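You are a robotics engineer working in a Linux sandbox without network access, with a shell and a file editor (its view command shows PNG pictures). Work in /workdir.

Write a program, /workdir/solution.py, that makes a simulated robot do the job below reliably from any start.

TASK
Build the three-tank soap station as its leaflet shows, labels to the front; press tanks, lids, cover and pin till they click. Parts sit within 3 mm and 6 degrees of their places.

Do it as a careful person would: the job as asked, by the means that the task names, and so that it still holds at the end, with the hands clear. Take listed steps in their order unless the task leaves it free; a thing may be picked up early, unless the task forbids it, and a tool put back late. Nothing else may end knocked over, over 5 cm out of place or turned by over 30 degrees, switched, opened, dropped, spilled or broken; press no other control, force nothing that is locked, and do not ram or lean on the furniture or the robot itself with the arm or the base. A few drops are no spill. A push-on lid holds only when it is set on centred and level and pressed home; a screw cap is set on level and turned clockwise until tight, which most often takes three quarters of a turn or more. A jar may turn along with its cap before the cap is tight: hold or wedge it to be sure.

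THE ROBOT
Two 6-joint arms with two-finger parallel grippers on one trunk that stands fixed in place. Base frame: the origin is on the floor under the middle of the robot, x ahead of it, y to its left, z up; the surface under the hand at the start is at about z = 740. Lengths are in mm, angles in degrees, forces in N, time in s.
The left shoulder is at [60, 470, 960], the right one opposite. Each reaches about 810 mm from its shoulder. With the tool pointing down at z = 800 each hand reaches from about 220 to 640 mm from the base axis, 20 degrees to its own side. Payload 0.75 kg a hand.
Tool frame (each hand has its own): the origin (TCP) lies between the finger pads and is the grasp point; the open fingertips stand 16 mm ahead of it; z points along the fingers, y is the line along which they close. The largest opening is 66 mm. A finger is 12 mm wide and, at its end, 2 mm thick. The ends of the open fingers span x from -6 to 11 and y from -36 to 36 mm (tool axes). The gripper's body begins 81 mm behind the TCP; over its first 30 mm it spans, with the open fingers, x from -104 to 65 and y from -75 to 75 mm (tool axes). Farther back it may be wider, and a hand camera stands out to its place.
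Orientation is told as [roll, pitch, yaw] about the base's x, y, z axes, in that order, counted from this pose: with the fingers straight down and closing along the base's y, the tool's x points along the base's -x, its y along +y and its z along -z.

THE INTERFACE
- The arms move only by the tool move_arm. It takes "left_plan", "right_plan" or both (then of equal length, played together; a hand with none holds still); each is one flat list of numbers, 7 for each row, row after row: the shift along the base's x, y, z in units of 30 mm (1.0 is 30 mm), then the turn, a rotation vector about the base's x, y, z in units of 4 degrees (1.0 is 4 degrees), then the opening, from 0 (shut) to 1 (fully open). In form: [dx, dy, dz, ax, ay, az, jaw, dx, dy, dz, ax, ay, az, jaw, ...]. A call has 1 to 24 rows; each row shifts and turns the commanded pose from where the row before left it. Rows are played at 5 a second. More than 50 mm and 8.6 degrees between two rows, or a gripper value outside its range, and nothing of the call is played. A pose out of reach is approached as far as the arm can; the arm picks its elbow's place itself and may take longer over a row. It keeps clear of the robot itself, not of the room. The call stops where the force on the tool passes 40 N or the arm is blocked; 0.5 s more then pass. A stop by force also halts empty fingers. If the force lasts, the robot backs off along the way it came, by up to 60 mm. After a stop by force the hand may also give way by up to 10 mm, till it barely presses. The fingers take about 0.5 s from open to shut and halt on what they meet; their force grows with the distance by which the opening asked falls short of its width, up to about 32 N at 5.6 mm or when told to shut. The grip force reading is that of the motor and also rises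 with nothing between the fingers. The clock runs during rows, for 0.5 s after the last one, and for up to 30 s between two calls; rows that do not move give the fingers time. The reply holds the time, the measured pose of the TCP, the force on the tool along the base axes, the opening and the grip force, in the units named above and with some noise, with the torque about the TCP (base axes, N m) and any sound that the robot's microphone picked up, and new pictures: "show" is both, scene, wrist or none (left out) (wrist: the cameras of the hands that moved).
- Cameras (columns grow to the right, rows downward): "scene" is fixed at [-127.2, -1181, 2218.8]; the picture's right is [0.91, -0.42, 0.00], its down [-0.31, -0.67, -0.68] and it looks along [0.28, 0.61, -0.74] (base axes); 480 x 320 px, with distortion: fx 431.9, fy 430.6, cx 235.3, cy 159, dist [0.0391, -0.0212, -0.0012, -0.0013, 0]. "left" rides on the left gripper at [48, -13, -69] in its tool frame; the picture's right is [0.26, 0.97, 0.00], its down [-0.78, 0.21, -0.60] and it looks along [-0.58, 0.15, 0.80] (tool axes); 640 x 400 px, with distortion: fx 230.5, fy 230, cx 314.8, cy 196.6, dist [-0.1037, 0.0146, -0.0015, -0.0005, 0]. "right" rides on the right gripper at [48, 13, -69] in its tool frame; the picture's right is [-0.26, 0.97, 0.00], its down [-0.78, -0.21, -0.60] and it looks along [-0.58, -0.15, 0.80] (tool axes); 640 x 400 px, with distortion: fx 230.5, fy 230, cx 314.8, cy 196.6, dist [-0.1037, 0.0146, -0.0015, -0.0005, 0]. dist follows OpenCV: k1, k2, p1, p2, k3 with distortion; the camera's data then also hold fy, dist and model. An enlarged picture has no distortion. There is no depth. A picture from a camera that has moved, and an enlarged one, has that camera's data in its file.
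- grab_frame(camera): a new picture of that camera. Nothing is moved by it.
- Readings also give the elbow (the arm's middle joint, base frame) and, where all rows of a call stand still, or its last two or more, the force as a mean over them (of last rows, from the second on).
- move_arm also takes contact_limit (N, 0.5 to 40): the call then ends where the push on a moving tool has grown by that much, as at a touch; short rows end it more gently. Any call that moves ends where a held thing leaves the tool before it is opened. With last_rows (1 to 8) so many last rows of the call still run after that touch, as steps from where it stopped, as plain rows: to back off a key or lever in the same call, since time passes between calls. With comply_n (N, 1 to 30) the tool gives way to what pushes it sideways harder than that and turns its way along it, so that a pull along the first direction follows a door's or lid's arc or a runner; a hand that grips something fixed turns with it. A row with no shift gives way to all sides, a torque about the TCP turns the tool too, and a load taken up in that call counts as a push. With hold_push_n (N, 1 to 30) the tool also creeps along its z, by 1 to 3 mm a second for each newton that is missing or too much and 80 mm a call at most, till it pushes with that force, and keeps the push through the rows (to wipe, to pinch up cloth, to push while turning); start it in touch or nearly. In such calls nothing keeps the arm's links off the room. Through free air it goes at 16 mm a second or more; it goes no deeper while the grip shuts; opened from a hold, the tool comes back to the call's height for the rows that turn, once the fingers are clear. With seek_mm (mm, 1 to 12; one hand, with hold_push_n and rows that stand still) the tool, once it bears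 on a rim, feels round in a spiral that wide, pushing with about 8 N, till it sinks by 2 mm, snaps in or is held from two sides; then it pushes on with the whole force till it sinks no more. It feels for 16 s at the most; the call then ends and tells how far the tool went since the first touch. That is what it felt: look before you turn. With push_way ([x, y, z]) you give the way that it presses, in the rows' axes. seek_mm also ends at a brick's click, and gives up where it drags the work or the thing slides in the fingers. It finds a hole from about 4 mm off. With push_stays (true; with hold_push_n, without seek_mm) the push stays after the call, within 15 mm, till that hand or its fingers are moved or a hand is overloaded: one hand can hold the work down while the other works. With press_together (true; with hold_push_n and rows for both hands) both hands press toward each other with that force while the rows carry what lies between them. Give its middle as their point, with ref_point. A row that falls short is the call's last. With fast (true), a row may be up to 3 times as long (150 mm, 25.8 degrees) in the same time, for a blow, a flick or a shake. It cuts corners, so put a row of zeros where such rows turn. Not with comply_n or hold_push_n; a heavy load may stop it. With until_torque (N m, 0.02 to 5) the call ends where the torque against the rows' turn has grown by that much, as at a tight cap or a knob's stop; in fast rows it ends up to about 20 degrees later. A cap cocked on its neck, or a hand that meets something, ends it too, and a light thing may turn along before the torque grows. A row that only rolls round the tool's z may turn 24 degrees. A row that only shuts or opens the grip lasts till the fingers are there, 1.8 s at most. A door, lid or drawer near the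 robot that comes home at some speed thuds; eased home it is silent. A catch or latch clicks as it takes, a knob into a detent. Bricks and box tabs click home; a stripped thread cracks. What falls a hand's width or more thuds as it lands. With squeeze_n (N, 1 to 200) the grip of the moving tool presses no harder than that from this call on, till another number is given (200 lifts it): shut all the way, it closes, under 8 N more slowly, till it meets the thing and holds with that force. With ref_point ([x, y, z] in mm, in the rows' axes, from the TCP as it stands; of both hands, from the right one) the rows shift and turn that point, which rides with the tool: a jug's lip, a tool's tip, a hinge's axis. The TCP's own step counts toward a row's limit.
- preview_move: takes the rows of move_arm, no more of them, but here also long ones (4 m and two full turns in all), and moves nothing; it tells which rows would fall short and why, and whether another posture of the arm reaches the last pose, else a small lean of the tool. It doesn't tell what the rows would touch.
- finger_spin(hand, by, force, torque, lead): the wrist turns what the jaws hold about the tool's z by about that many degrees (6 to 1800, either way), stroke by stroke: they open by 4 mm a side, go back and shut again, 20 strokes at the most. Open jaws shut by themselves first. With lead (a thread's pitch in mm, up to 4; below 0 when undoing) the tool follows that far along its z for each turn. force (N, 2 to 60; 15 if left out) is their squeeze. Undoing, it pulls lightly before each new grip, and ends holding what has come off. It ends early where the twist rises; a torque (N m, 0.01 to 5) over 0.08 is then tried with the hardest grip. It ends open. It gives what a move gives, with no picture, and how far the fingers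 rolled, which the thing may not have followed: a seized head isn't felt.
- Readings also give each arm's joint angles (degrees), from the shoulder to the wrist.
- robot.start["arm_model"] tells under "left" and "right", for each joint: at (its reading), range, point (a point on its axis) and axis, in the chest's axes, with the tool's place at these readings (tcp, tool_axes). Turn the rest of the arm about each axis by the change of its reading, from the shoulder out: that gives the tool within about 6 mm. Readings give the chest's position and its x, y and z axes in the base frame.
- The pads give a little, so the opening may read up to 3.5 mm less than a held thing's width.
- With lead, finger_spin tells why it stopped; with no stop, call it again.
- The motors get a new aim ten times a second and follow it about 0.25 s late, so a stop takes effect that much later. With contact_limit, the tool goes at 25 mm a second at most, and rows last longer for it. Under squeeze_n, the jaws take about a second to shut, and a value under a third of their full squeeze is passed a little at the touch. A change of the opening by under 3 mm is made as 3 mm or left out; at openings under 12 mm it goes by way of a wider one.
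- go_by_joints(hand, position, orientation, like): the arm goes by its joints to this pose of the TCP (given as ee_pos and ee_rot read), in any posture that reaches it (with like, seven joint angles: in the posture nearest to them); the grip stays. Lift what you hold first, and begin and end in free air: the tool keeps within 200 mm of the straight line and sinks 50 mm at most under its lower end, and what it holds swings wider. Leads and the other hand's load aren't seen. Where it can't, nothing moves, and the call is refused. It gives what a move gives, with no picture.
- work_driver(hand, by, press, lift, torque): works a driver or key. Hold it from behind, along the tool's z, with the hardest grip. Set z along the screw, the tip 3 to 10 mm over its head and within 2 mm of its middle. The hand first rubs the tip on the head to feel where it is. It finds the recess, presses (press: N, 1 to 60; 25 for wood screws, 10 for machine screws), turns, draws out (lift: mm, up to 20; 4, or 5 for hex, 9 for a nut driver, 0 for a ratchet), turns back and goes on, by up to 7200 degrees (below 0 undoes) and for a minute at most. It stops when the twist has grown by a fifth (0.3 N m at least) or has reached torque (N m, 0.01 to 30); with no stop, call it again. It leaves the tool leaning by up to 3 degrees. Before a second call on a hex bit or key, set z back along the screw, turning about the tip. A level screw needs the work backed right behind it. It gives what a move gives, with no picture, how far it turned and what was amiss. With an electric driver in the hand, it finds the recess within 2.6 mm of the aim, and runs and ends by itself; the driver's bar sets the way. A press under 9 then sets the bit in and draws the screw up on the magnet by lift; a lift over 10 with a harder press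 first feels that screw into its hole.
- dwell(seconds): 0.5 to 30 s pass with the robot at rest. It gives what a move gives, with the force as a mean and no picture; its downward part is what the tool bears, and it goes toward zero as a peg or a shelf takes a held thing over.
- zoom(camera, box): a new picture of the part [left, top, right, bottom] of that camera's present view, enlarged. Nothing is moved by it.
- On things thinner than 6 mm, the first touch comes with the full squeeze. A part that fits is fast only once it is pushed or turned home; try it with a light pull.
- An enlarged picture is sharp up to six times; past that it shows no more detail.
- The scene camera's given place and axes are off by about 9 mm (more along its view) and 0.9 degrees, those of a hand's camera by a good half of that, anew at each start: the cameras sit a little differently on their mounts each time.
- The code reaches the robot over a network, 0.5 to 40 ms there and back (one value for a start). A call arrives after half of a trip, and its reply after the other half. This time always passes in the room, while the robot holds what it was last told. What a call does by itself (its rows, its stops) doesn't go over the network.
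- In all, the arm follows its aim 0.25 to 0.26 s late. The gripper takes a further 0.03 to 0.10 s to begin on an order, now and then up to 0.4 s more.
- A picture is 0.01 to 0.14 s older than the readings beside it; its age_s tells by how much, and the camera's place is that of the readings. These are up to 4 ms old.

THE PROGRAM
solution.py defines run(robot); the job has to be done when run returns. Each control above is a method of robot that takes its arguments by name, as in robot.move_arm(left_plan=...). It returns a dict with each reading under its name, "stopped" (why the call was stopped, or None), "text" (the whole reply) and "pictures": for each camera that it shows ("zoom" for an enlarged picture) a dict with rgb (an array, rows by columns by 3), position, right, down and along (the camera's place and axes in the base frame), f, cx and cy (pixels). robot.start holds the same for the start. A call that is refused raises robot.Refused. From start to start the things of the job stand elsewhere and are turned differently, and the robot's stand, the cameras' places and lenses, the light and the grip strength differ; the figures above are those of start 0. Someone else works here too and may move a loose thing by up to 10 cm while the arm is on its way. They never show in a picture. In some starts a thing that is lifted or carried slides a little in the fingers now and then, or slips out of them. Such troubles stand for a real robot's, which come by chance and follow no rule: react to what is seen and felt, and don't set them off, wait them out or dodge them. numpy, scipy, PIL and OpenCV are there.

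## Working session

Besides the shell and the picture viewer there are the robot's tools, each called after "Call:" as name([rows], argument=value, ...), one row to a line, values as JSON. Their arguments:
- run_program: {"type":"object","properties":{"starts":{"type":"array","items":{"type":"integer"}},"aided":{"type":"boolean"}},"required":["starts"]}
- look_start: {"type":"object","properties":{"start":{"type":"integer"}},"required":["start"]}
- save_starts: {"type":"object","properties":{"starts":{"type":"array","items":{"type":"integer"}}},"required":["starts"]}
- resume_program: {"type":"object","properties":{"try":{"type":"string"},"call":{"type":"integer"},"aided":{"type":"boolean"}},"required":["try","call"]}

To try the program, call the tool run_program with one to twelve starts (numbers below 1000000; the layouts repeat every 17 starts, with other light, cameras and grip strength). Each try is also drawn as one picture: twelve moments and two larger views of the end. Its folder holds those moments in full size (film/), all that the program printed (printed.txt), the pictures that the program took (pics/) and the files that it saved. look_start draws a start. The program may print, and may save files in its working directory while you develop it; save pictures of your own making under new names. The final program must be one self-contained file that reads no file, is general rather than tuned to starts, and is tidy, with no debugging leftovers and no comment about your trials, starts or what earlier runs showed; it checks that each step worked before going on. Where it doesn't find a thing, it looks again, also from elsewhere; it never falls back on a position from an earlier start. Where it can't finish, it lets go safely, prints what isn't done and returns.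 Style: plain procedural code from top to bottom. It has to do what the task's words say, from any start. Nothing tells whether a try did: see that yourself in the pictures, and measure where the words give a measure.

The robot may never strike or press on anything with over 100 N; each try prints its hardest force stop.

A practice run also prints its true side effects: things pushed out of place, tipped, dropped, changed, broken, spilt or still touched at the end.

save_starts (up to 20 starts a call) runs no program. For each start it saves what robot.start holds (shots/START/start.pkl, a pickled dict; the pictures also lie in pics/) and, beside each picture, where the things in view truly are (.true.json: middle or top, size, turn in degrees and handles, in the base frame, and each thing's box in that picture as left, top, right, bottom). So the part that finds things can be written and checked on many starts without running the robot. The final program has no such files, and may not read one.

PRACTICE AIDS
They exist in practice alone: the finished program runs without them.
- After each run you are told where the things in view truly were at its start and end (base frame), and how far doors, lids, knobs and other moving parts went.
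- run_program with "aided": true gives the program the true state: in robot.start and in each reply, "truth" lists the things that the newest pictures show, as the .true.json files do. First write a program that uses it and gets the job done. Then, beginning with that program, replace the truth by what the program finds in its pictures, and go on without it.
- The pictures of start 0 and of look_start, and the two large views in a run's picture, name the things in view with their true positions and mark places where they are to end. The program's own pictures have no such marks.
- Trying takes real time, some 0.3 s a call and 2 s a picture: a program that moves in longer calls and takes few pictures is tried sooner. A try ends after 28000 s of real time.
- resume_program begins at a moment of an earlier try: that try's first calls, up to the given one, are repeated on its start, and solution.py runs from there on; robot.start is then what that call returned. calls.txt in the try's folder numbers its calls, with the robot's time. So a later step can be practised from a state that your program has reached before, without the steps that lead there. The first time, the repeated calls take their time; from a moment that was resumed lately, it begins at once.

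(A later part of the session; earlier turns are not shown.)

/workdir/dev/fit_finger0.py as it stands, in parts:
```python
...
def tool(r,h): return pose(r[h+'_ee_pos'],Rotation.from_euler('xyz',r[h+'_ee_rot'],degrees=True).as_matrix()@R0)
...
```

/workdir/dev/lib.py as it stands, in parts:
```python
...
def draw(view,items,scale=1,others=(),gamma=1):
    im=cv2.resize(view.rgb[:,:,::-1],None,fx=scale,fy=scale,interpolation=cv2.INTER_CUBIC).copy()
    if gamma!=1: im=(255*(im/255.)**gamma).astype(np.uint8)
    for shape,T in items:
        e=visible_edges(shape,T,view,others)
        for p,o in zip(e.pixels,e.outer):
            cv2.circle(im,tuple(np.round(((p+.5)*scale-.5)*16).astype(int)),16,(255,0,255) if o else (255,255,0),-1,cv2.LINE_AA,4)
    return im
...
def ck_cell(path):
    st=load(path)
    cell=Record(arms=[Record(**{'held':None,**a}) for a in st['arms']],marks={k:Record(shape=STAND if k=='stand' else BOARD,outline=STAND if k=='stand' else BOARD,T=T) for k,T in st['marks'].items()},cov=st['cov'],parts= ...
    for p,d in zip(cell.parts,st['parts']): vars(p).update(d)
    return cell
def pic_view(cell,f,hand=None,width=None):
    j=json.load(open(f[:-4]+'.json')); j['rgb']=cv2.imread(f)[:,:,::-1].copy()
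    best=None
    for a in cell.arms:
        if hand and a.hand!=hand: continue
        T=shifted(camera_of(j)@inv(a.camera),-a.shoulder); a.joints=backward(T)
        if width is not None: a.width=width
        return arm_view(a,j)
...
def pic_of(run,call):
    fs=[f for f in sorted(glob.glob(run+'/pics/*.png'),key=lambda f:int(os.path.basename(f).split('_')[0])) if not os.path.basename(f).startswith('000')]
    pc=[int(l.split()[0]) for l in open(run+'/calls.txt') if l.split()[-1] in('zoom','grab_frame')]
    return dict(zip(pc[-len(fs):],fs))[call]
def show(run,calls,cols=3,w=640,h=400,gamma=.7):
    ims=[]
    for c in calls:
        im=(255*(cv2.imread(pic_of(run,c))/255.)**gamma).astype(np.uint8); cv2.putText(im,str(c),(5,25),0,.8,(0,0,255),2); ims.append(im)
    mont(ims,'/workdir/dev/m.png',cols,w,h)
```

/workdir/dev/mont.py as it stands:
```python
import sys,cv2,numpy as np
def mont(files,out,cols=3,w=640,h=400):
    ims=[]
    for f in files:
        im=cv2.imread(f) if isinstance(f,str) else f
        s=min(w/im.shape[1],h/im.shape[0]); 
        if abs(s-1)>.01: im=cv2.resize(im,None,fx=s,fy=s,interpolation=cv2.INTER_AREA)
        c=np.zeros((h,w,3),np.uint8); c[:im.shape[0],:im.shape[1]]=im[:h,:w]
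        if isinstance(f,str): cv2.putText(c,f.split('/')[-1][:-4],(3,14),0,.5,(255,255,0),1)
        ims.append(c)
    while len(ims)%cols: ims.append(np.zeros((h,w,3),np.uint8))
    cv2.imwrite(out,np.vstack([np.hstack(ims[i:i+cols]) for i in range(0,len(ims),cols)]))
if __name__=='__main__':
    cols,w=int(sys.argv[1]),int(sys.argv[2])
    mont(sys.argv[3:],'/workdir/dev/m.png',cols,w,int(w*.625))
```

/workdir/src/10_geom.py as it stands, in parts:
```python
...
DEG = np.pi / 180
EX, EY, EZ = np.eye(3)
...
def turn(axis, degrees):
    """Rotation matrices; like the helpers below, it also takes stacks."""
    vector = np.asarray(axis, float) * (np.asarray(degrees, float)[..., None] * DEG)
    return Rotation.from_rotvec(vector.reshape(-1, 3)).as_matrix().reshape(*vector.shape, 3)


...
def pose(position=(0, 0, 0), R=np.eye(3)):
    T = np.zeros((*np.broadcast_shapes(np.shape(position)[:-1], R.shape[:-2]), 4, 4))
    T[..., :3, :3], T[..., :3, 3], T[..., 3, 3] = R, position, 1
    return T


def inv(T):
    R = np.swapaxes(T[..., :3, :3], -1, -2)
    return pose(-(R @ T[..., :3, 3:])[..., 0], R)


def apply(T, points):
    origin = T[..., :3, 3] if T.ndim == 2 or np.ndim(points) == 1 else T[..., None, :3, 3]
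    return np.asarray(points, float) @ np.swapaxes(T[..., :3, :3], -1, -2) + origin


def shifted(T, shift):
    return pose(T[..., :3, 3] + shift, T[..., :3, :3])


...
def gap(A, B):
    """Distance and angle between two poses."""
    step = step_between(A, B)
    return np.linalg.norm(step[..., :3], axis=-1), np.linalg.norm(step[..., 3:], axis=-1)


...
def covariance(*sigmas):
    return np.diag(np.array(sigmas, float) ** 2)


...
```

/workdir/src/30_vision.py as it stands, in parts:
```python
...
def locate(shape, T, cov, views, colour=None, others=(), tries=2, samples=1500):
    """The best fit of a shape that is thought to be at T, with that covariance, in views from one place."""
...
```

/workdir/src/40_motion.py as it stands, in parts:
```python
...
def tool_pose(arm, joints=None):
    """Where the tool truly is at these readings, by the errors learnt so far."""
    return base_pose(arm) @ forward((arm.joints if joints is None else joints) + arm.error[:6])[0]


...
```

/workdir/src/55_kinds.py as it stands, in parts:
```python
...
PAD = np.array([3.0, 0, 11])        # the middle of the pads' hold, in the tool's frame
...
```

View /workdir/dev/m.png

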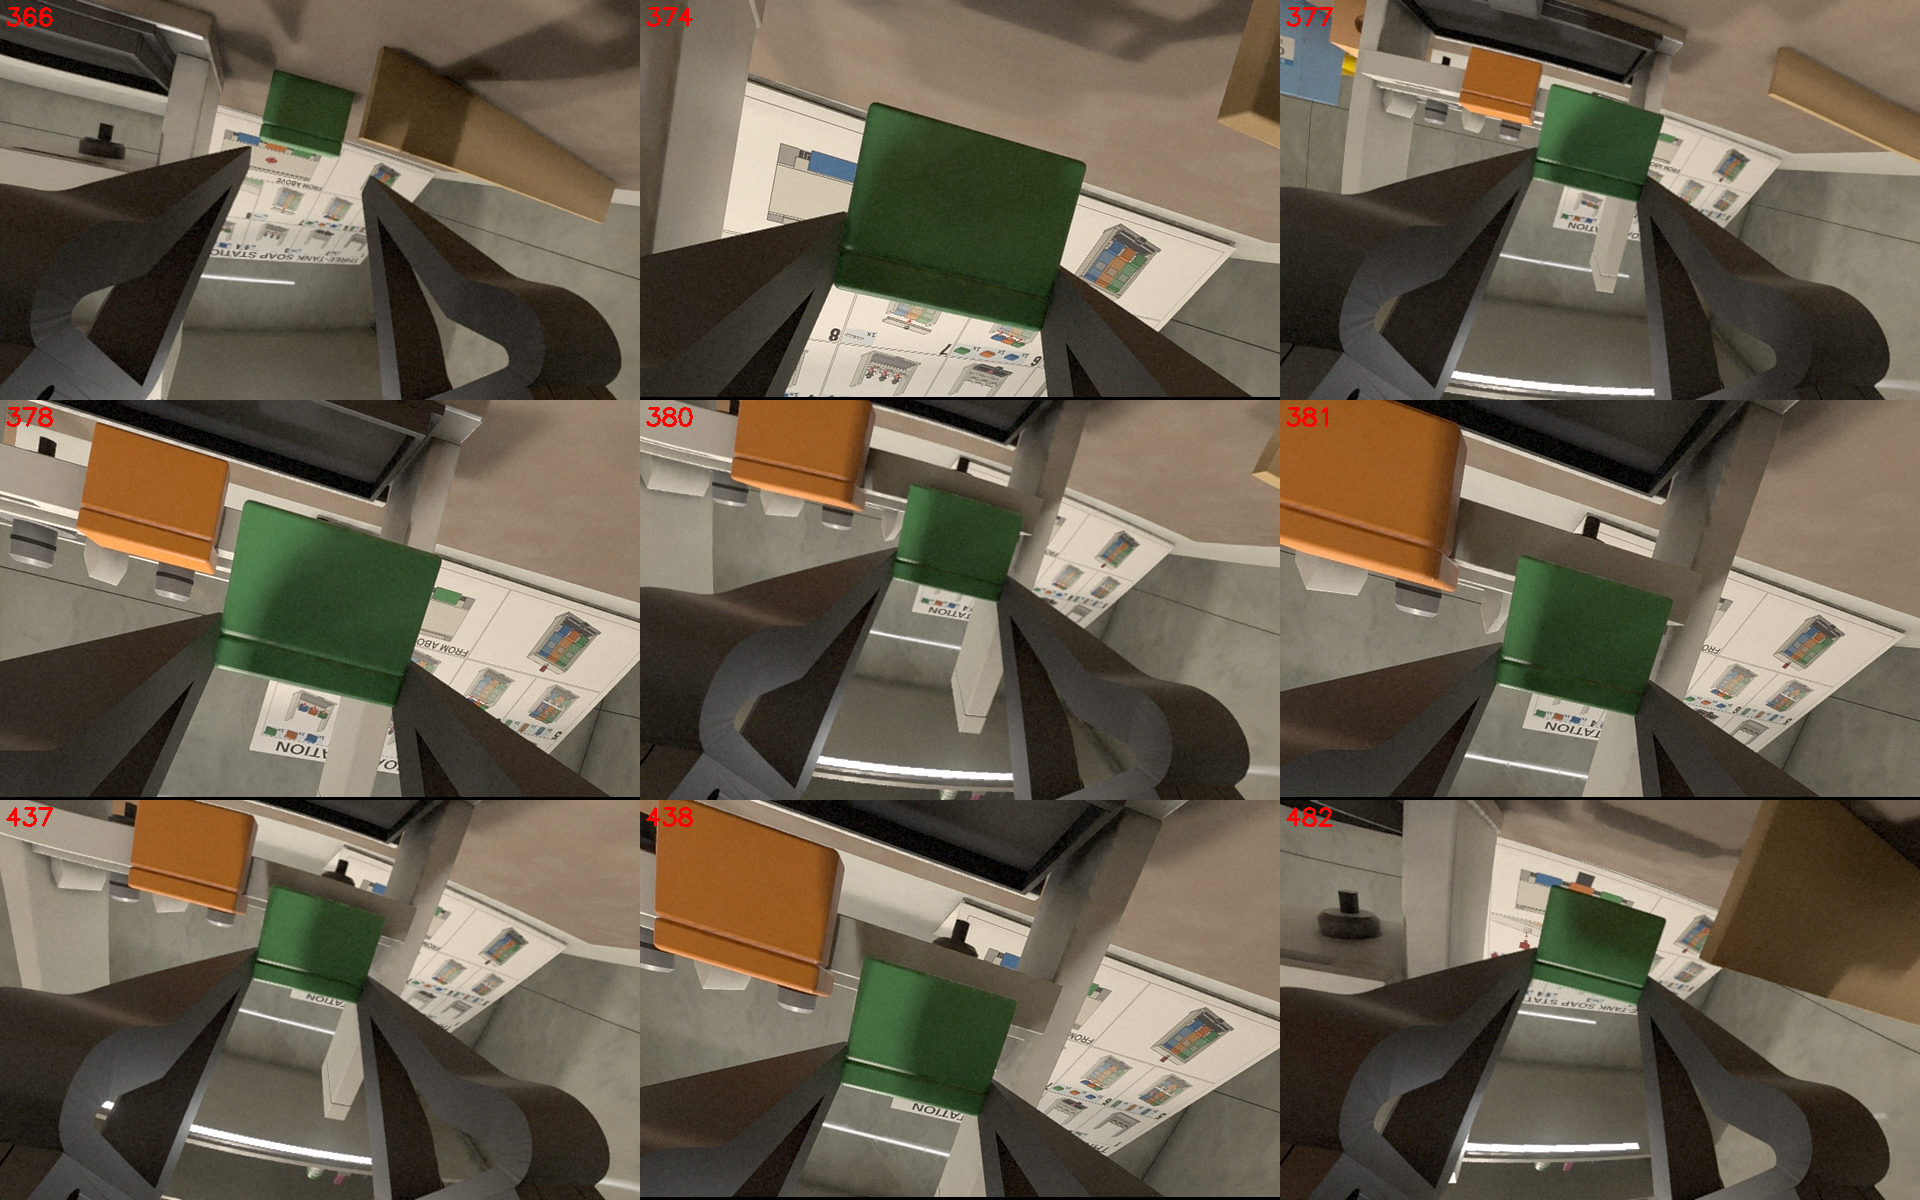

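```bash
cd /workdir && export OMP_NUM_THREADS=1 OPENBLAS_NUM_THREADS=1; cat > /tmp/w.py <<'E'
exec(open('/workdir/dev/lib.py').read())
r='runs/021_start3'; cell=ck_cell(r+'/ck_0357.pkl'); p=cell.parts[5]; arm=cell.arms[0]
v=pic_view(cell,pic_of(r,374),'left',43.1); tool=tool_pose(arm)
G=p.kind.grips; best=None
T0=pose(R=p.T[:3,:3]); 
g=[i for i in np.argsort(gap(p.T@G.T,shifted(tool,-28*EZ))[0]+gap(p.T@G.T,tool)[1])[:3]]; print([(apply(G.T[i],PAD),gap(p.T@G.T[i],shifted(tool,-28*EZ))) for i in g])
H=inv(G.T[g[0]]); ims=[]
for c in (374,378,381,438):
    v=pic_view(cell,pic_of(r,c),'left',43.1); tool=tool_pose(arm); out=[]
    for a in (-15,-10,-5,0,5,10,15):
        T=tool@pose(PAD,turn(EY,a))@pose(-PAD)@H
        spread=np.kron(np.eye(2),tool[:3,:3]); spread[:3,3:]=np.cross(tool[:3,:3].T,T[:3,3]-apply(tool,PAD)).T*DEG
        f=locate(p.shape,T,spread@covariance(1.5,.6,1.5,.5,.01,.5)@spread.T,[v],p.colour,[],3)
        out.append((a,round(f.score,2),f.count,round(f.worth)))
        if c in(378,438) and a in(-10,0,10): ims.append(draw(v,[(p.shape,f.T)],2,gamma=.6)[100:750,250:950])
    print(c,out)
mont(ims,'dev/m.png',3,650,600)
E
python3 /tmp/w.py
```

```text
[(array([-8.,  0., 29.]), (np.float64(1.5595554859110565), np.float64(0.9629788599851961))), (array([-3.,  0., 30.]), (np.float64(4.511331817834164), np.float64(0.9629788599851961))), (array([-4.,  0., 33.]), (np.float64(5.849469825048871), np.float64(0.9629788599851961)))]
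374 [(-15, np.float64(0.39), 161, 28), (-10, np.float64(0.45), 148, 34), (-5, np.float64(0.64), 106, 42), (0, np.float64(0.71), 106, 50), (5, np.float64(0.67), 106, 46), (10, np.float64(0.57), 106, 35), (15, np.float64(0.53), 106, 30)]
378 [(-15, np.float64(0.34), 159, 19), (-10, np.float64(0.39), 152, 26), (-5, np.float64(0.5), 106, 28), (0, np.float64(0.56), 106, 34), (5, np.float64(0.59), 106, 37), (10, np.float64(0.66), 106, 45), (15, np.float64(0.51), 106, 29)]
381 [(-15, np.float64(0.29), 160, 11), (-10, np.float64(0.31), 152, 14), (-5, np.float64(0.47), 106, 24), (0, np.float64(0.48), 106, 26), (5, np.float64(0.45), 106, 22), (10, np.float64(0.52), 106, 30), (15, np.float64(0.58), 104, 35)]
438 [(-15, np.float64(0.28), 161, 10), (-10, np.float64(0.32), 151, 15), (-5, np.float64(0.44), 106, 21), (0, np.float64(0.48), 106, 25), (5, np.float64(0.48), 106, 25), (10, np.float64(0.56), 106, 34), (15, np.float64(0.51), 106, 28)]
```

View /workdir/dev/m.png

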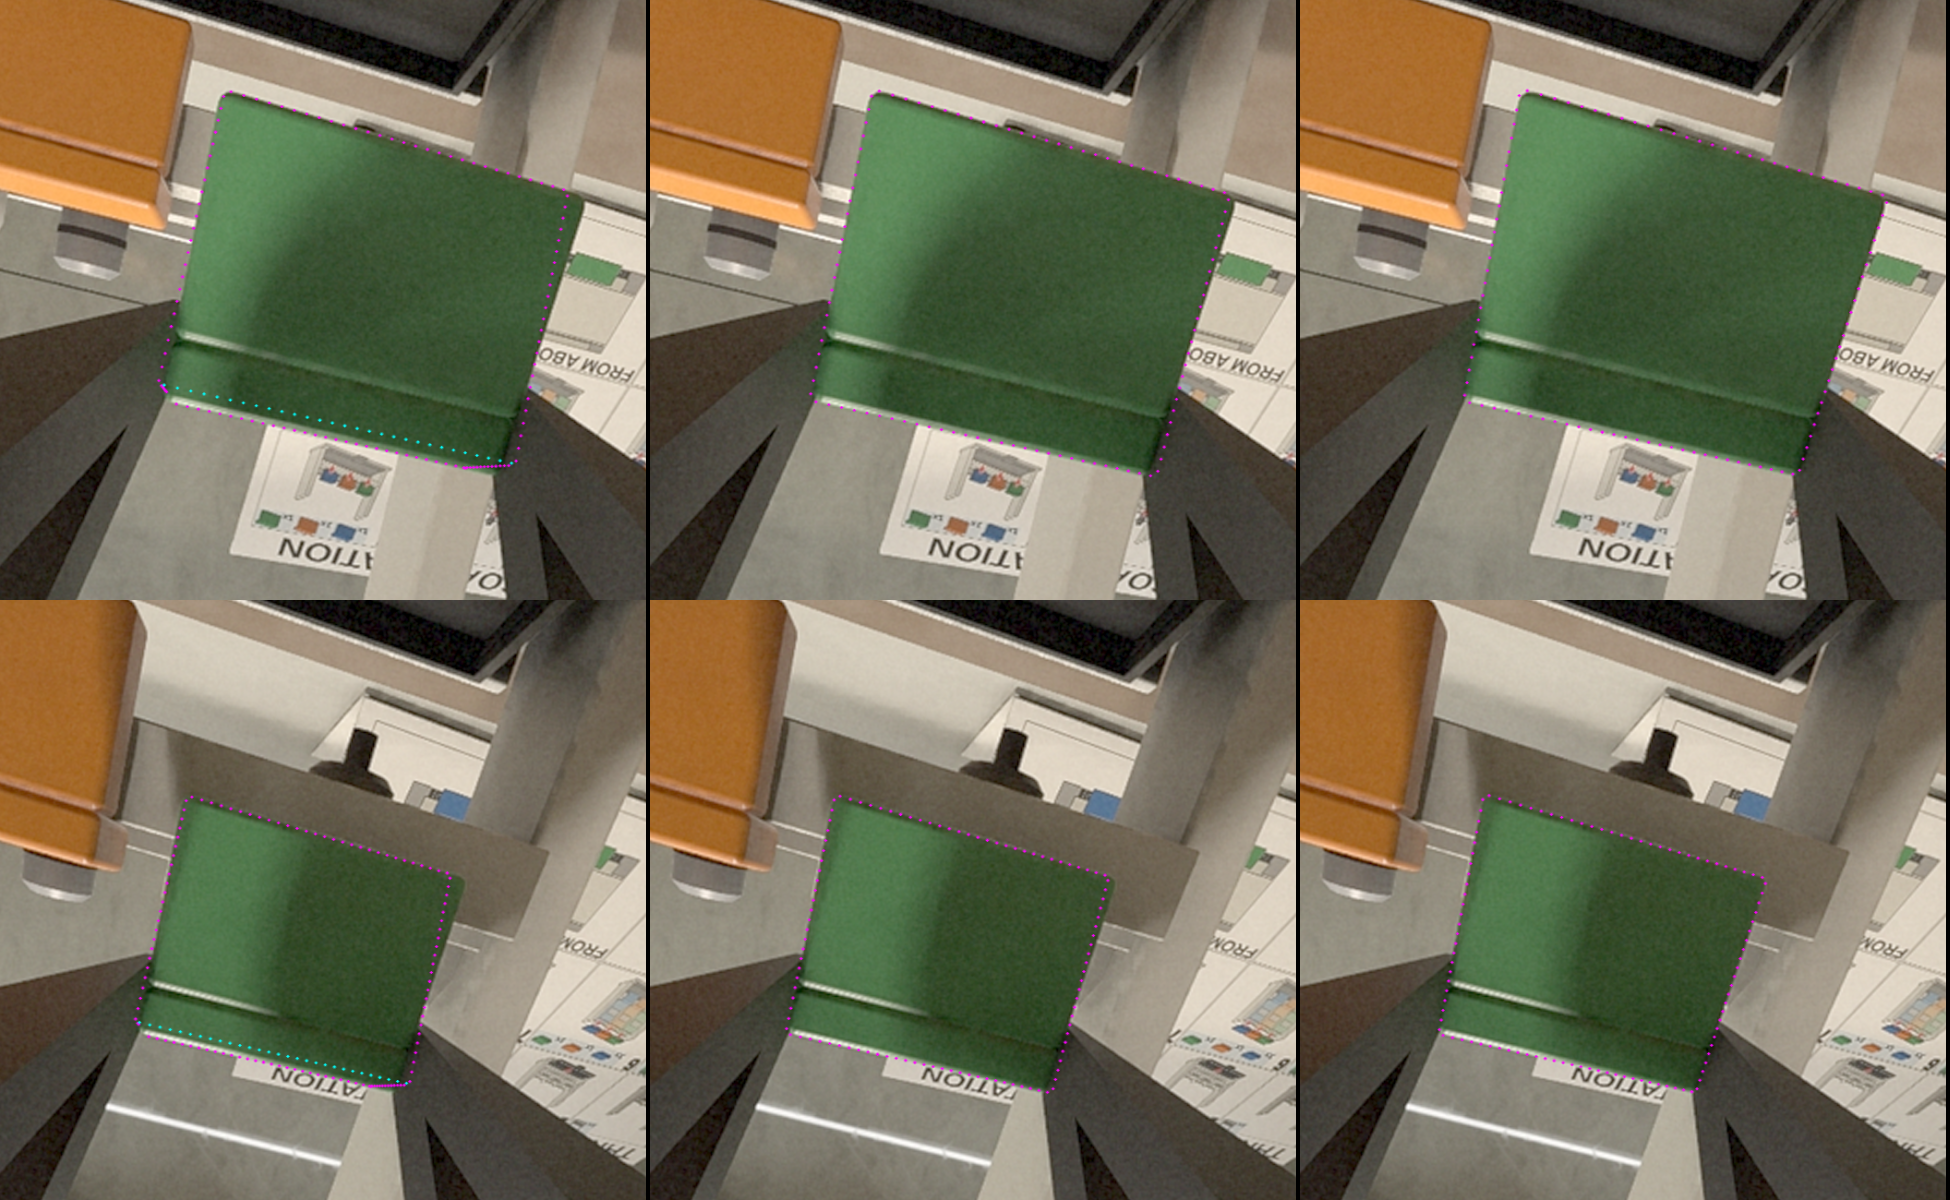

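```bash
cd /workdir && grep -v "   drive\| board " runs/021_start3/log.txt | awk '$1>39 && $1<200' | cut -c1-170 | grep -B7 -A6 "TROUBLE\|find stand" | head -60; echo ======;  grep -v "   drive\| board " runs/021_start4/log.txt | awk '$1>39' | cut -c1-170 | grep -v "above\|push" | head -90
```

```text
86 stand left 0.38 78 [-0.  -0.8 -0.6  0.   0.1 -0. ] [0.6 0.5 0.8 0.1 0.1 0.1]
87 take drip pan 0.48 691 [-2.  -2.3 -2.8  1.  -1.   0.9]
96 at grip [ 0.5 -0.3  0.8  0.2 -0.2 -0. ]
97 width 29.1 29.0
100 load drip pan 0.52 540 [ 0.3  0.5 -0.2 -0.3 -1.3 -0.5]
104 stand left 0.0 0 [0. 0. 0. 0. 0. 0.] [0.6 0.6 0.6 0.1 0.1 0.1]
104 load drip pan 0.48 1037 [-0.7  0.1 -0.2 -0.1 -0.4  0.3]
108 find stand 0.56 0.56 1502 [ 0.8  1.  -0.4  0.  -0.1  0. ]
108 stand right 0.55 1502 [-0.2 -0.1 -0.2  0.  -0.  -0. ] [2.1 2.1 0.6 0.1 0.1 0.7]
114 stand left 0.0 0 [0. 0. 0. 0. 0. 0.] [0.8 0.9 0.7 0.1 0.1 0.2]
114 load drip pan 0.34 1370 [-3.9 -1.4  3.5  0.4 -4.2 -1.2]
114 load drip pan 0.44 1355 [-2.4 -1.3  4.6 -0.2 -5.3 -0.2]
114 TROUBLE the stand is not seen where it was
119 stand left 0.0 0 [0. 0. 0. 0. 0. 0.] [1.  0.8 0.7 0.1 0.1 0.2]
119 load drip pan 0.41 622 [0.3 0.6 0.1 0.6 0.1 0. ]
119 load drip pan 0.41 622 [0.4 0.7 0.1 0.8 0.2 0.1]
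122 push 0.0 [-0.1  0.6 -2.4  0.3  0.1 -0. ] [-3.6  0.4  0.4] 29.1
122 put [ 0.1 -0.7  1.3 -0.3 -0.1  0. ]
126 CHECKPOINT drip pan
======
45 inspect drip pan 2 0.46 181 50 0
45 plan drip pan [('left', np.float64(29.0), 150, 0), ('right', np.float64(29.0), 160, 0)]
49 stand left 0.0 0 [0. 0. 0. 0. 0. 0.] [0.6 0.6 0.9 0.1 0.1 0.1]
49 TROUBLE something has been moved
49 CHECKPOINT drip pan
52 stand left 0.46 586 [-0.9  0.5 -1.8  0.1  0.  -0. ] [0.7 0.6 0.8 0.1 0.1 0.1]
54 stand left 0.34 959 [ 1.5 -0.6  1.6 -0.1 -0.1  0.1] [0.8 0.6 0.9 0.1 0.1 0.1]
56 stand left 0.42 1023 [-1.  -0.4  0.2 -0.   0.  -0.1] [0.8 0.6 0.7 0.1 0.1 0.1]
56 plan drip pan [('left', np.float64(29.0), 150, 0), ('right', np.float64(29.0), 160, 0)]
59 stand left 0.0 0 [0. 0. 0. 0. 0. 0.] [0.6 0.5 0.7 0.1 0.1 0.1]
60 take drip pan 0.5 669 [ 2.5  2.5 -1.7  0.2 -0.6  0.4]
64 at grip [-0.  -0.4  0.7  0.3  0.1 -0.1]
65 width 29.1 29.0
68 load drip pan 0.45 536 [-0.5  0.  -0.5  0.7 -0.2 -0.2]
71 stand left 0.36 306 [ 0.6 -1.   0.2 -0.  -0.1 -0.1] [0.7 0.7 0.8 0.1 0.1 0.1]
71 load drip pan 0.41 522 [-0.2  0.3  0.1 -0.5 -2.2  0.1]
71 load drip pan 0.42 534 [ 2.4  0.1  3.1 -0.4  3.8  0.1]
73 put [ 1.1 -2.1  3.3 -0.3 -0.7 -0. ]
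77 plan drip pan [('right', np.float64(29.0), 170, 0)]
82 stand right 0.5 686 [ 0.9  1.1  0.5  0.  -0.2  0.1] [0.7 0.7 0.7 0.1 0.1 0.1]
83 take drip pan 0.55 596 [ 0.7 -1.9 -1.7  0.2 -0.5  0.5]
88 at grip [-0.  -0.5 -0.6 -0.3 -0.1 -0.1]
89 width 29.1 29.0
92 load drip pan 0.52 481 [-0.4 -0.3 -0.3 -0.3  0.4 -0.5]
95 stand right 0.6 794 [ 0.6  0.4 -0.2  0.  -0.  -0. ] [0.5 0.5 0.5 0.1 0.1 0.1]
95 load drip pan 0.55 960 [-0.1  0.   0.1  0.  -0.1  0. ]
98 stand right 0.61 568 [ 0.2  0.6 -0.   0.  -0.1  0. ] [0.5 0.4 0.5 0.1 0.1 0.1]
98 load drip pan 0.51 961 [ 0.   0.  -0.  -0.   0.1 -0. ]
113 stand right 0.58 2050 [ 0.1  1.3 -0.3  0.1 -0.1 -0.1] [1.1 1.1 0.5 0.1 0.1 0.4]
113 seat drip pan 0.53 2232 650 [-2.3 -1.2 -0.5 -0.5  0.1 -0.4] [ 0.5  0.1 -0.4]
113 CHECKPOINT lotion pump
121 inspect lotion pump 2 0.64 145 -13 0
121 plan lotion pump [('right', np.float64(16.0), 150, 0)]
126 stand right 0.0 0 [0. 0. 0. 0. 0. 0.] [0.7 0.6 0.6 0.1 0.1 0.1]
127 take lotion pump 0.55 180 [-1.1 -0.4  2.6  0.1  0.   1.7]
130 at grip [ 0.2  0.5 -0.2 -0.3 -0.   0. ]
131 width 14.3 16.0
134 load lotion pump 0.51 141 [ 4.9  0.1  2.  -0.1  5.4  0. ]
137 stand right 0.53 2278 [-0.9 -1.3 -0.2 -0.  -0.1 -0. ] [0.6 0.6 0.5 0.1 0.1 0.2]
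137 load lotion pump 0.52 272 [ 0.1 -0.4 -0.3  0.7 -0.3 -0.3]
140 stand right 0.44 1049 [-0.6 -0.2  0.1 -0.   0.2  0. ] [0.5 0.5 0.5 0.1 0.1 0.1]
140 load lotion pump 0.44 282 [-0.1  0.3  0.3 -0.5  0.2 -0.1]
151 stand right 0.56 1053 [ 0.3  1.2 -0.2  0.  -0.1 -0.1] [1.1 1.1 0.5 0.1 0.1 0.4]
151 seat lotion pump 0.57 330 109 [-0.2 -0.5  0.4  0.1  0.1  0.1] [ 0.4  0.1 -0.3]
151 CHECKPOINT soap pump
158 inspect soap pump 2 0.65 143 -6 0
158 plan soap pump [('right', np.float64(16.0), 130, 0)]
163 stand right 0.0 0 [0. 0. 0. 0. 0. 0.] [0.6 0.6 0.6 0.1 0.1 0.2]
164 take soap pump 0.69 166 [-0.5  0.4  2.7  0.  -0.2  0.1]
171 at grip [-0.6 -0.8 -2.2 -0.1  0.1  0.2]
172 width 14.6 16.0
174 TROUBLE the right hand has met something
176 HEARD ['stops so far: 1, the hardest at 40 N', 'stopped in row 3 (right hand): the force on the tool passed its limit at 40 N (the readings are from after the stop); 
176 TROUBLE the right arm stopped: stopped in row 3 (right hand): the force on the tool passed its limit at 40 N (the readings are from after the stop); the commanded pos
179 stand right 0.58 326 [-1.5 -3.9 -0.3 -0.1 -0.1  0.1] [0.6 0.7 0.5 0.1 0.1 0.2]
179 load soap pump 0.55 213 [-2.3 -0.2  4.2 -0.  -3.9 -0.1]
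185 put [ 0.7  0.   0.4 -0.4  0.2 -0.8]
189 CHECKPOINT soap pump
195 inspect soap pump 2 0.65 177 -53 77
195 plan soap pump [('right', np.float64(16.0), 100, 0)]
198 stand right 0.45 299 [-0.5 -0.5 -0.3  0.1 -0.   0.1] [0.5 0.5 0.5 0.1 0.1 0.1]
199 take soap pump 0.74 198 [ 0.9  0.3  0.5  0.2 -0.4  0. ]
207 at grip [-0.4  0.3  0.3  0.  -0.   0.4]
208 width 14.6 16.0
211 load soap pump 0.68 207 [ 2.1 -1.7 -0.4  0.3 -1.1 -2. ]
214 stand right 0.48 1489 [-0.3  0.6  0.5  0.1  0.   0.1] [0.5 0.6 0.5 0.1 0.1 0.1]
214 load soap pump 0.56 414 [ 0.   0.   0.3 -0.9  0.  -0.1]
217 stand right 0.19 1105 [ 0.1  0.6  1.   0.1 -0.  -0. ] [0.4 0.4 0.5 0.1 0.1 0.1]
217 load soap pump 0.28 344 [  1.2  -0.6 -15.9   0.3  16.8  -1.3]
217 load soap pump 0.53 424 [ -0.8   1.4 -21.8   0.9  26.4   1.6]
233 stand right 0.07 1557 [ 0.3  0.3 -0.  -0.  -0.   0.1] [1.1 1.2 0.5 0.1 0.1 0.4]
238 find stand 0.18 0.25 1440 [ 29.2   4.4  -0.2   0.    0.  -13.2]
240 find stand 0.19 0.45 1600 [ 34.    3.5  -0.3  -0.1  -0.1 -16.9]
240 stand left 0.45 1534 [-0.2  0.2 -0.1  0.  -0.   0. ] [2.3 2.3 0.6 0.1 0.1 0.8]
243 stand left 0.45 1660 [ 0.8  0.5  1.   0.1 -0.2  0. ] [0.7 0.7 0.6 0.1 0.1 0.2]
243 seat soap pump 0.13 338 -36 [ 1.  -3.7  1.5 -3.2  1.8  0.1] [-0.8  0.2  0.4]
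247 stand left 0.48 1326 [-1.  -0.5 -0.3 -0.  -0.2  0.1] [0.5 0.5 0.6 0.1 0.1 0.1]
247 seat soap pump 0.15 142 -12 [-0.3  1.4 -7.6  0.3  4.9 -0.1] [-0.8  1.3  1.4]
247 TROUBLE the soap pump does not sit in its place
247 CHECKPOINT gel pump
252 inspect gel pump 2 0.61 162 -49 0
252 plan gel pump [('right', np.float64(16.0), 150, 0)]
257 stand right 0.0 0 [0. 0. 0. 0. 0. 0.] [0.7 0.7 0.6 0.1 0.1 0.1]
258 take gel pump 0.65 183 [ 1.3  1.8  0.9  0.8 -0.1 -1.4]
267 at grip [ 2.  -1.7 -1.5 -0.3 -0.  -0.1]
268 width 14.6 16.0
271 load gel pump 0.64 194 [ 1.   1.3 -0.  -1.6 -0.   0.6]
275 stand right 0.56 885 [ 1.9  0.5  0.6  0.1 -0.2 -0. ] [0.7 0.7 0.5 0.1 0.1 0.1]
275 load gel pump 0.45 388 [-0.1 -0.2 -0.   0.1 -0.  -0.1]
278 stand right 0.5 791 [ 0.5  0.1  0.2  0.  -0.1 -0.1] [0.5 0.5 0.5 0.1 0.1 0.1]
```

View /workdir/runs/021_start4/film.png

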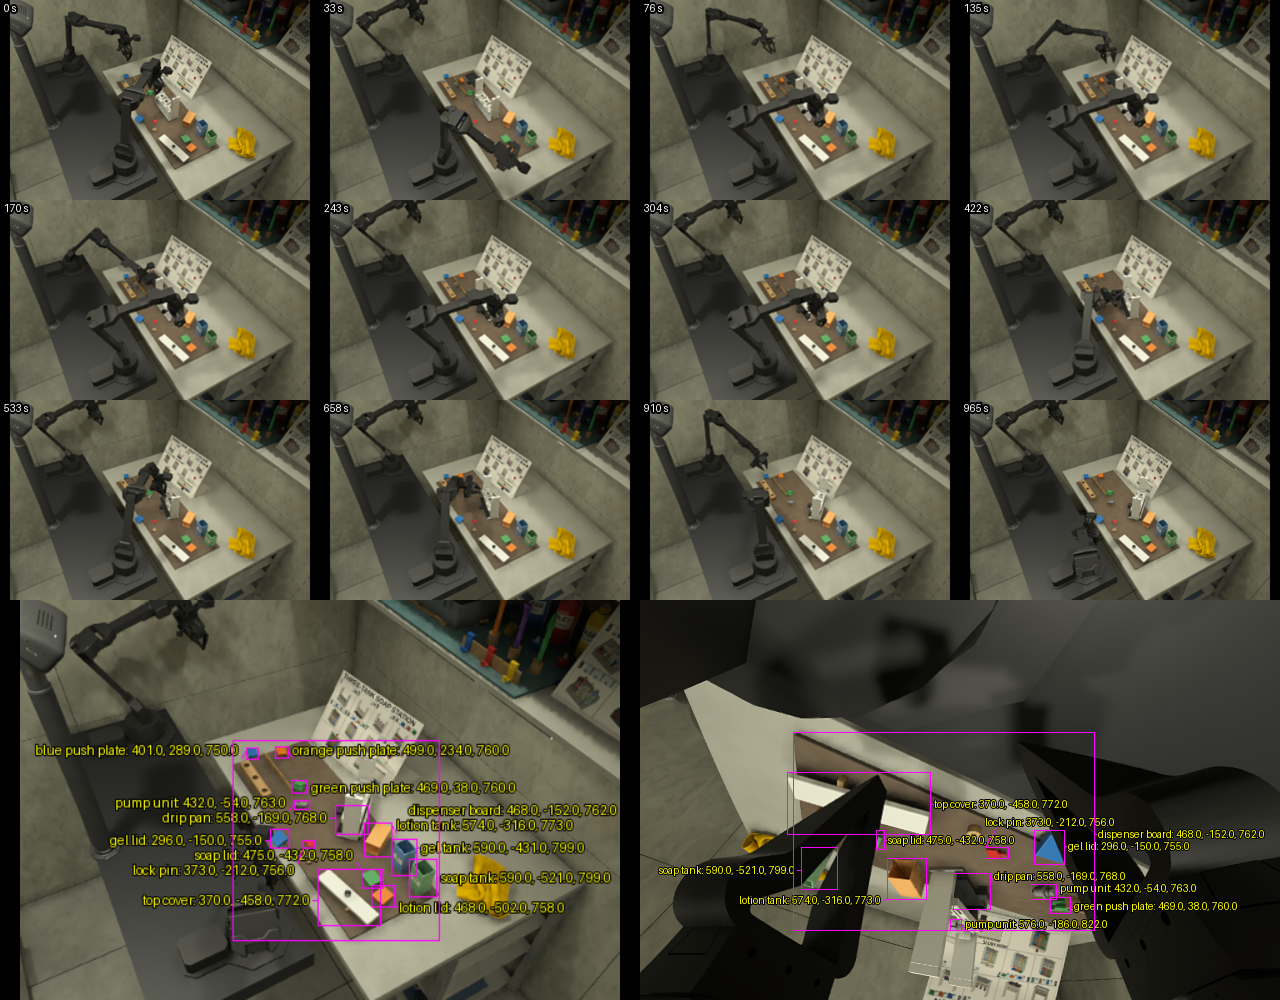

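```bash
cd /workdir && export OMP_NUM_THREADS=1 OPENBLAS_NUM_THREADS=1; awk '($1>=161 && $1<=178) || ($1>=211 && $1<=217)' runs/021_start4/log.txt | cut -c1-200; python3 -c "
exec(open('/workdir/dev/lib.py').read())
show('runs/021_start4',[163,164,211,213,214,216])"
```

```text
162    drive 38 [ -4.9  -1.8 -16.3] [-4.2 -7.2  2.1] [ 769  811 -429  338 -686 -429] [ 31 133 -10 -78  26  76] [ 18 116  61   9  27   9]
163 stand right 0.0 0 [0. 0. 0. 0. 0. 0.] [0.6 0.6 0.6 0.1 0.1 0.2]
163 board right 0.46 247 [-0.4  0.5  1.   0.   0.1  0.1] [0.6 0.6 0.6 0.1 0.1 0.1]
164 take soap pump 0.69 166 [-0.5  0.4  2.7  0.  -0.2  0.1]
165    drive 3 [-3.7 -0.5 -3.1] [-4.8 -9.2  1.7] [  1  38 -79 -44  20  47] [  24   14  -17 -127   89  118] [ 18 102  61   9  27   9]
166    drive 2 [-2.5 -0.2 -3.5] [ 4.5  7.8 -2.5] [ -2  -1   2  13  -9 -12] [ 21  15  28  -5 -23  -2] [ 18 101  60   9  25   9]
167    drive 2 [0.4 0.6 0.3] [ 0.1 -0.9 -1.7] [-2 -1 -3  0  2  0] [ -6  11 -18  64  -1 -57] [ 19 107  50  11  16   9]
168    drive 4 [-0.1  1.1 -1.1] [-5.3 -8.2  2.2] [  3  42 -66 -42  20  45] [  2  38 -48  26   2 -41] [ 19 108  46   9  17   9]
169    drive 1 [ 0.1  0.5 -2. ] [ 1.8  3.9 -0.6] [ 0 -4  5 -3  0  4] [  5  37 -41 -49   4  72] [ 18 103  42  14  16  15]
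170    drive 1 [ 0.1 -0.1 -2. ] [ 5.2 10.3 -2.8] [ 0 -4  4  5  0 -7] [  4  24 -18 -55  -1  45] [ 18 109  51  10  16  10]
171    drive 1 [-0.5 -0.9 -2.3] [ 5.2 10.2 -2.5] [ 0 -2  2  5  0 -5] [ -4   3  34  68 -14 -78] [ 19 111  52  21  16  21]
171 at grip [-0.6 -0.8 -2.2 -0.1  0.1  0.2]
172 width 14.6 16.0
173    drive 3 [-0.9 -1.  -5.5] [ 8.9 17.8 -3.2] [ 0 -7  1 -6  5  7] [  8  22  66  61 -86 -60] [ 19 111  51  14  16  12]
174 TROUBLE the right hand has met something
175    drive 7 [ -4.9  -6.1 -38. ] [ 3.9  7.3 -7.5] [ -1 -35   2  -4   3  10] [  9 305 -36 -22  88 -24] [ 19 112  48  23  20  21]
176 HEARD ['stops so far: 1, the hardest at 40 N', 'stopped in row 3 (right hand): the force on the tool passed its limit at 40 N (the readings are from after the stop); the commanded pose is now the 
176 TROUBLE the right arm stopped: stopped in row 3 (right hand): the force on the tool passed its limit at 40 N (the readings are from after the stop); the commanded pose is now the measured one
178    drive 36 [ 3.   6.2 31.6] [-4.6 -4.8  1. ] [-201 -267  424  110  263 1146] [  95 -295 -222 -386  280  462] [ 19 116  42  22  18  23]
211 load soap pump 0.68 207 [ 2.1 -1.7 -0.4  0.3 -1.1 -2. ]
212    drive 20 [ -6.3 -12.7 -21.3] [-1.4 -4.8  1.5] [  94  -11  229 -989   56  238] [ -50 -108  293  279 -436 -398] [ 15 130  29  42  11  36]
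214 stand right 0.48 1489 [-0.3  0.6  0.5  0.1  0.   0.1] [0.5 0.6 0.5 0.1 0.1 0.1]
214 load soap pump 0.56 414 [ 0.   0.   0.3 -0.9  0.  -0.1]
215    drive 9 [-12.1   1.6 -22.6] [-13.4  -6.7   6. ] [ -61   57 -109  -61   -3   14] [  53  -39  172  277 -470 -369] [ 15 136  33  42  11  36]
217 stand right 0.19 1105 [ 0.1  0.6  1.   0.1 -0.  -0. ] [0.4 0.4 0.5 0.1 0.1 0.1]
217 load soap pump 0.28 344 [  1.2  -0.6 -15.9   0.3  16.8  -1.3]
217 load soap pump 0.53 424 [ -0.8   1.4 -21.8   0.9  26.4   1.6]
```

View /workdir/dev/m.png

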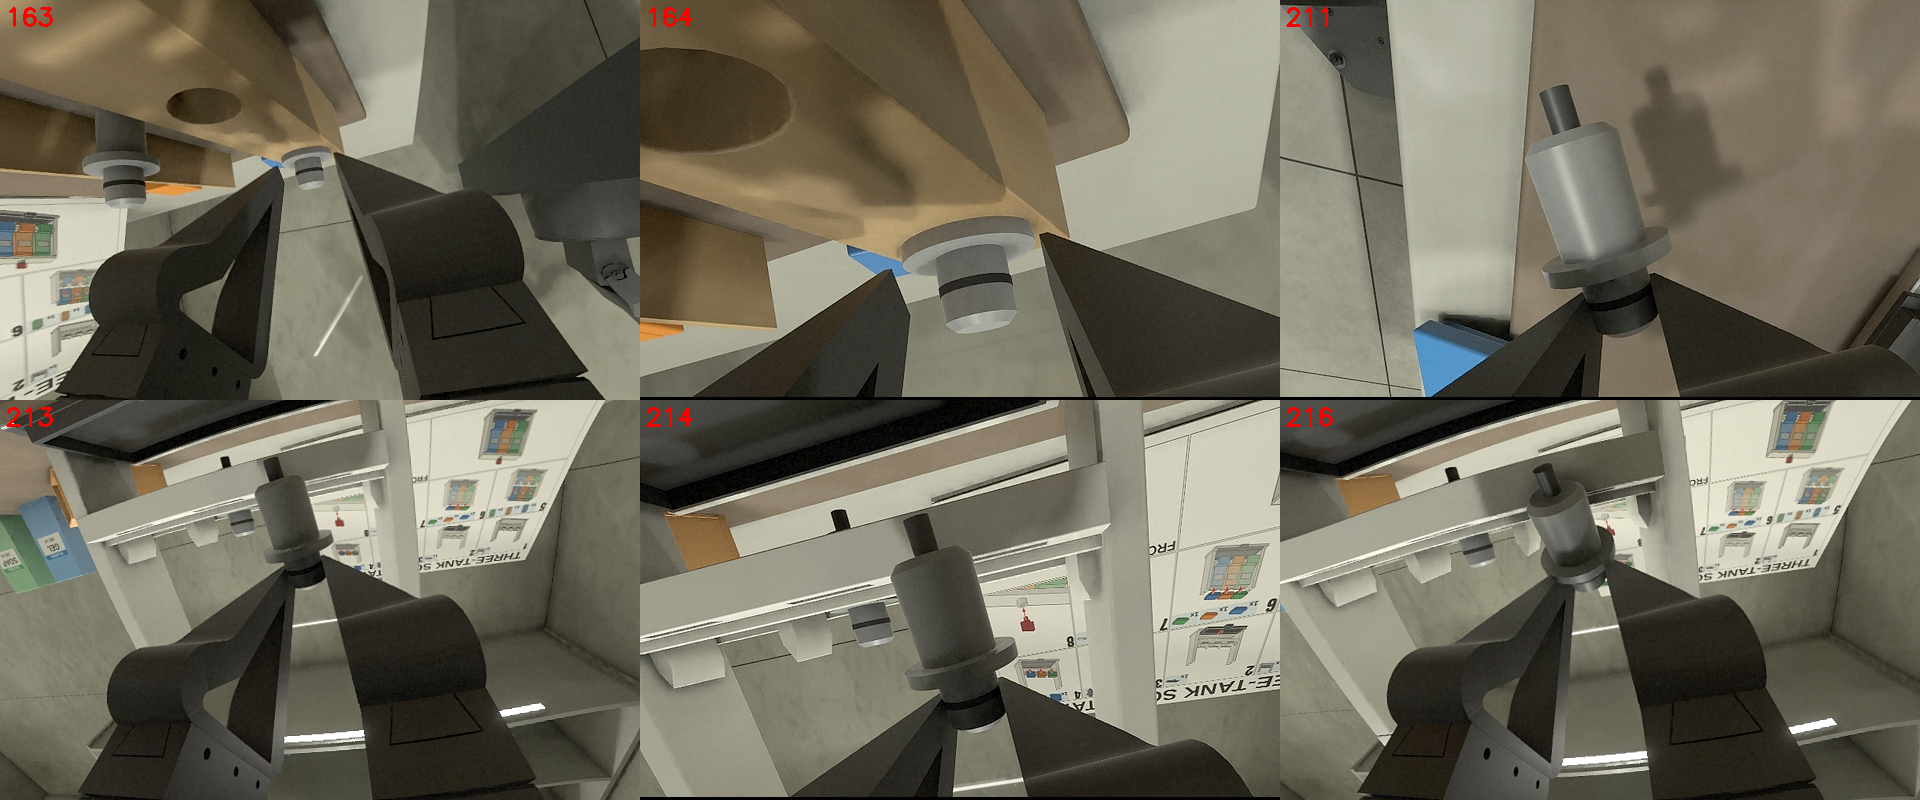

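```bash
cd /workdir && python3 - <<'E'
import re,numpy as np
np.set_printoptions(precision=1,suppress=True,linewidth=170)
for r in ('021_start1','021_start3','021_start16','021_start4','017_start0'):
    rows=[]
    for l in open(f'runs/{r}/log.txt'):
        if '   drive' in l:
            c=int(l.split()[0]); n=int(l.split()[2]); v=[np.array(x.split(),float) for x in re.findall(r'\[([^\]]*)\]',l)]
            if r.endswith('t4') and c>172: break
            rows.append((c,n,v))
    for name,sel in (('long',lambda n:n>12),('short',lambda n:n<=12)):
        e=np.array([v[0] for c,n,v in rows if sel(n)]); f=np.array([np.linalg.norm(v[1]) for c,n,v in rows if sel(n)])
        d=np.linalg.norm(e,axis=1); print(r,name,len(e),'rms',np.sqrt((e**2).mean(0)),'pct',np.percentile(d,[50,90,100]),'force',np.percentile(f,[50,90,100]))
    print('   lagj', np.sqrt((np.array([v[3] for c,n,v in rows if n>12])**2).mean(0)))
E
grep -h "seat .*plate" runs/01[5-9]*/log.txt | cut -c1-150
```

```text
021_start1 long 43 rms [1.9 1.5 4.2] pct [ 3.2  8.1 11.8] force [5.5 8.6 9.5]
021_start1 short 89 rms [1.3 0.9 2.8] pct [ 1.5  5.  13.1] force [ 5.8  8.3 18.4]
   lagj [15.4 44.4 42.1 54.2 53.2 68.8]
021_start3 long 65 rms [2.5 1.5 4.5] pct [ 3.5  8.7 12.8] force [ 5.5  8.1 11.8]
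021_start3 short 225 rms [1.  1.  2.4] pct [ 1.4  4.1 13.5] force [ 6.1  9.4 23.2]
   lagj [18.8 56.8 40.3 69.2 36.8 69.9]
021_start16 long 47 rms [1.9 1.4 4.4] pct [ 3.3  8.3 10.9] force [ 5.4 10.9 12.3]
021_start16 short 88 rms [1.1 1.2 3.1] pct [ 1.5  4.1 20.4] force [ 6.3 11.  17.7]
   lagj [17.3 78.4 49.1 37.6 34.2 51.6]
021_start4 long 32 rms [2.2 1.5 4.9] pct [ 3.   9.2 17.1] force [ 5.5  9.4 12.9]
021_start4 short 47 rms [1.2 1.1 2.4] pct [1.8 5.  8.4] force [ 6.5 10.7 12.9]
   lagj [19.2 74.6 32.9 29.1 28.5 40.3]
017_start0 long 12 rms [1.6 1.4 4.4] pct [4.3 7.9 8.4] force [5.3 8.1 8.6]
017_start0 short 60 rms [1.1 0.8 1.5] pct [1.5 3.3 4.6] force [ 3.8  8.6 10.8]
   lagj [ 9.8 70.2 43.1 41.8 33.  43.2]
261 seat green push plate 0.47 322 [ 2.   0.6 -0.4 -0.4 -1.8 -0.2]
327 seat orange push plate 0.47 322 [ 1.   0.2  0.4 -0.1 -3.6 -0. ]
390 seat blue push plate 0.54 322 [ 0.8 -0.1  0.1 -0.3 -1.6 -0.5]
```

```bash
cd /workdir && export OMP_NUM_THREADS=1 OPENBLAS_NUM_THREADS=1; python3 - <<'E'
exec(open('/workdir/dev/lib.py').read())
r='runs/021_start4'; cell=ck_cell(r+'/ck_0151.pkl')
for c in (127,134,164,258,137,214):
    v=pic_view(cell,pic_of(r,c),'right'); print(c,v.joints.round())
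E
awk '$1>=127 && $1<=134' runs/021_start4/log.txt | cut -c1-170;  grep -v "   drive\| board " runs/021_start4/log.txt | awk '$1>440' | cut -c1-150 | tail -22
```

```text
127 [  70.   49.   63.  -18.   41. -148.]
134 [  69.   50.   56.  -15.   45. -154.]
164 [ 65.  55.  63.  34.  16. -43.]
258 [60. 56. 50. -2. 44.  2.]
137 [  49.   21.   98.  -26.   46. -117.]
214 [  66.   35.  108. -101.   60.  139.]
127 take lotion pump 0.55 180 [-1.1 -0.4  2.6  0.1  0.   1.7]
128    drive 2 [-0.6 -1.9 -0.8] [-3.5 -8.1  1.1] [ -6  25 -26  13 -14 -26] [  0 -28  66 -15 -16  21] [ 14 117  42  10  26   9]
129    drive 1 [-0.1 -1.  -0.4] [-2.2 -7.6  0.2] [ 0  3 -7  2  2 -2] [  2  -5  11 -15  20  16] [ 14 118  43  10  25  10]
130    drive 4 [ 0.3  0.5 -0.2] [-3.1 -9.6  1.2] [ -3  31 -34   4  -1  -6] [  3  32 -69   3  65 -22] [ 14 118  43  11  18  10]
130 at grip [ 0.2  0.5 -0.2 -0.3 -0.   0. ]
131 width 14.3 16.0
132    drive 3 [-0.8 -0.1 -4.6] [ 0.4  4.1 -4.7] [ 0 -6 -1  2  6 -3] [ -3  53 -29  54  11 -33] [ 15 117  42  11  18  10]
133    drive 7 [-0.4 -0.6  1.6] [ 2.   4.9 -2.8] [  0 -39  -2   5  33  -9] [ -2 -19  -4  29  39 -50] [ 15 137  42  10  17   9]
134 load lotion pump 0.51 141 [ 4.9  0.1  2.  -0.1  5.4  0. ]
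482 inspect soap pump 2 0.11 -25 -67 72
488 inspect soap pump 3 0.06 -59 -83 103
488 TROUBLE the soap pump is not where it seemed to be
488 CHECKPOINT soap pump
493 stand left 0.0 0 [0. 0. 0. 0. 0. 0.] [0.9 0.6 1.  0.1 0.1 0.1]
496 stand left 0.16 194 [ 3.1  1.6 -1.6  0.1  0.   0.2] [0.9 0.6 1.1 0.1 0.1 0.1]
500 stand left 0.14 1168 [-1.2 -0.9  0.4 -0.1  0.  -0.1] [1.  0.7 0.8 0.1 0.1 0.1]
500 soap pump [683.7 150.4 756. ] 1504 0.18 -15 236 73
500 soap pump [702.5 -41.8 756. ] 720 0.19 -12 277 83
500 soap pump [661.  273.3 756. ] 1120 0.13 -33 317 6
500 soap pump [433.7 -64.3 756. ] 1552 0.23 -1 115 73
500 soap pump [431.5 -23.6 756. ] 464 0.19 -5 104 11
500 soap pump [ 670.8 -271.   756. ] 1200 0.31 8 106 85
500 soap pump [276.3 236.9 756. ] 864 0.19 -5 123 64
501 TROUBLE no free way for the right arm
501 CHECKPOINT soap pump
501 TROUBLE no free way for the right arm
501 CHECKPOINT soap pump
501 TROUBLE no free way for the right arm
501 CHECKPOINT soap pump
501 TROUBLE no free way for the right arm
503 CHECKPOINT end
```

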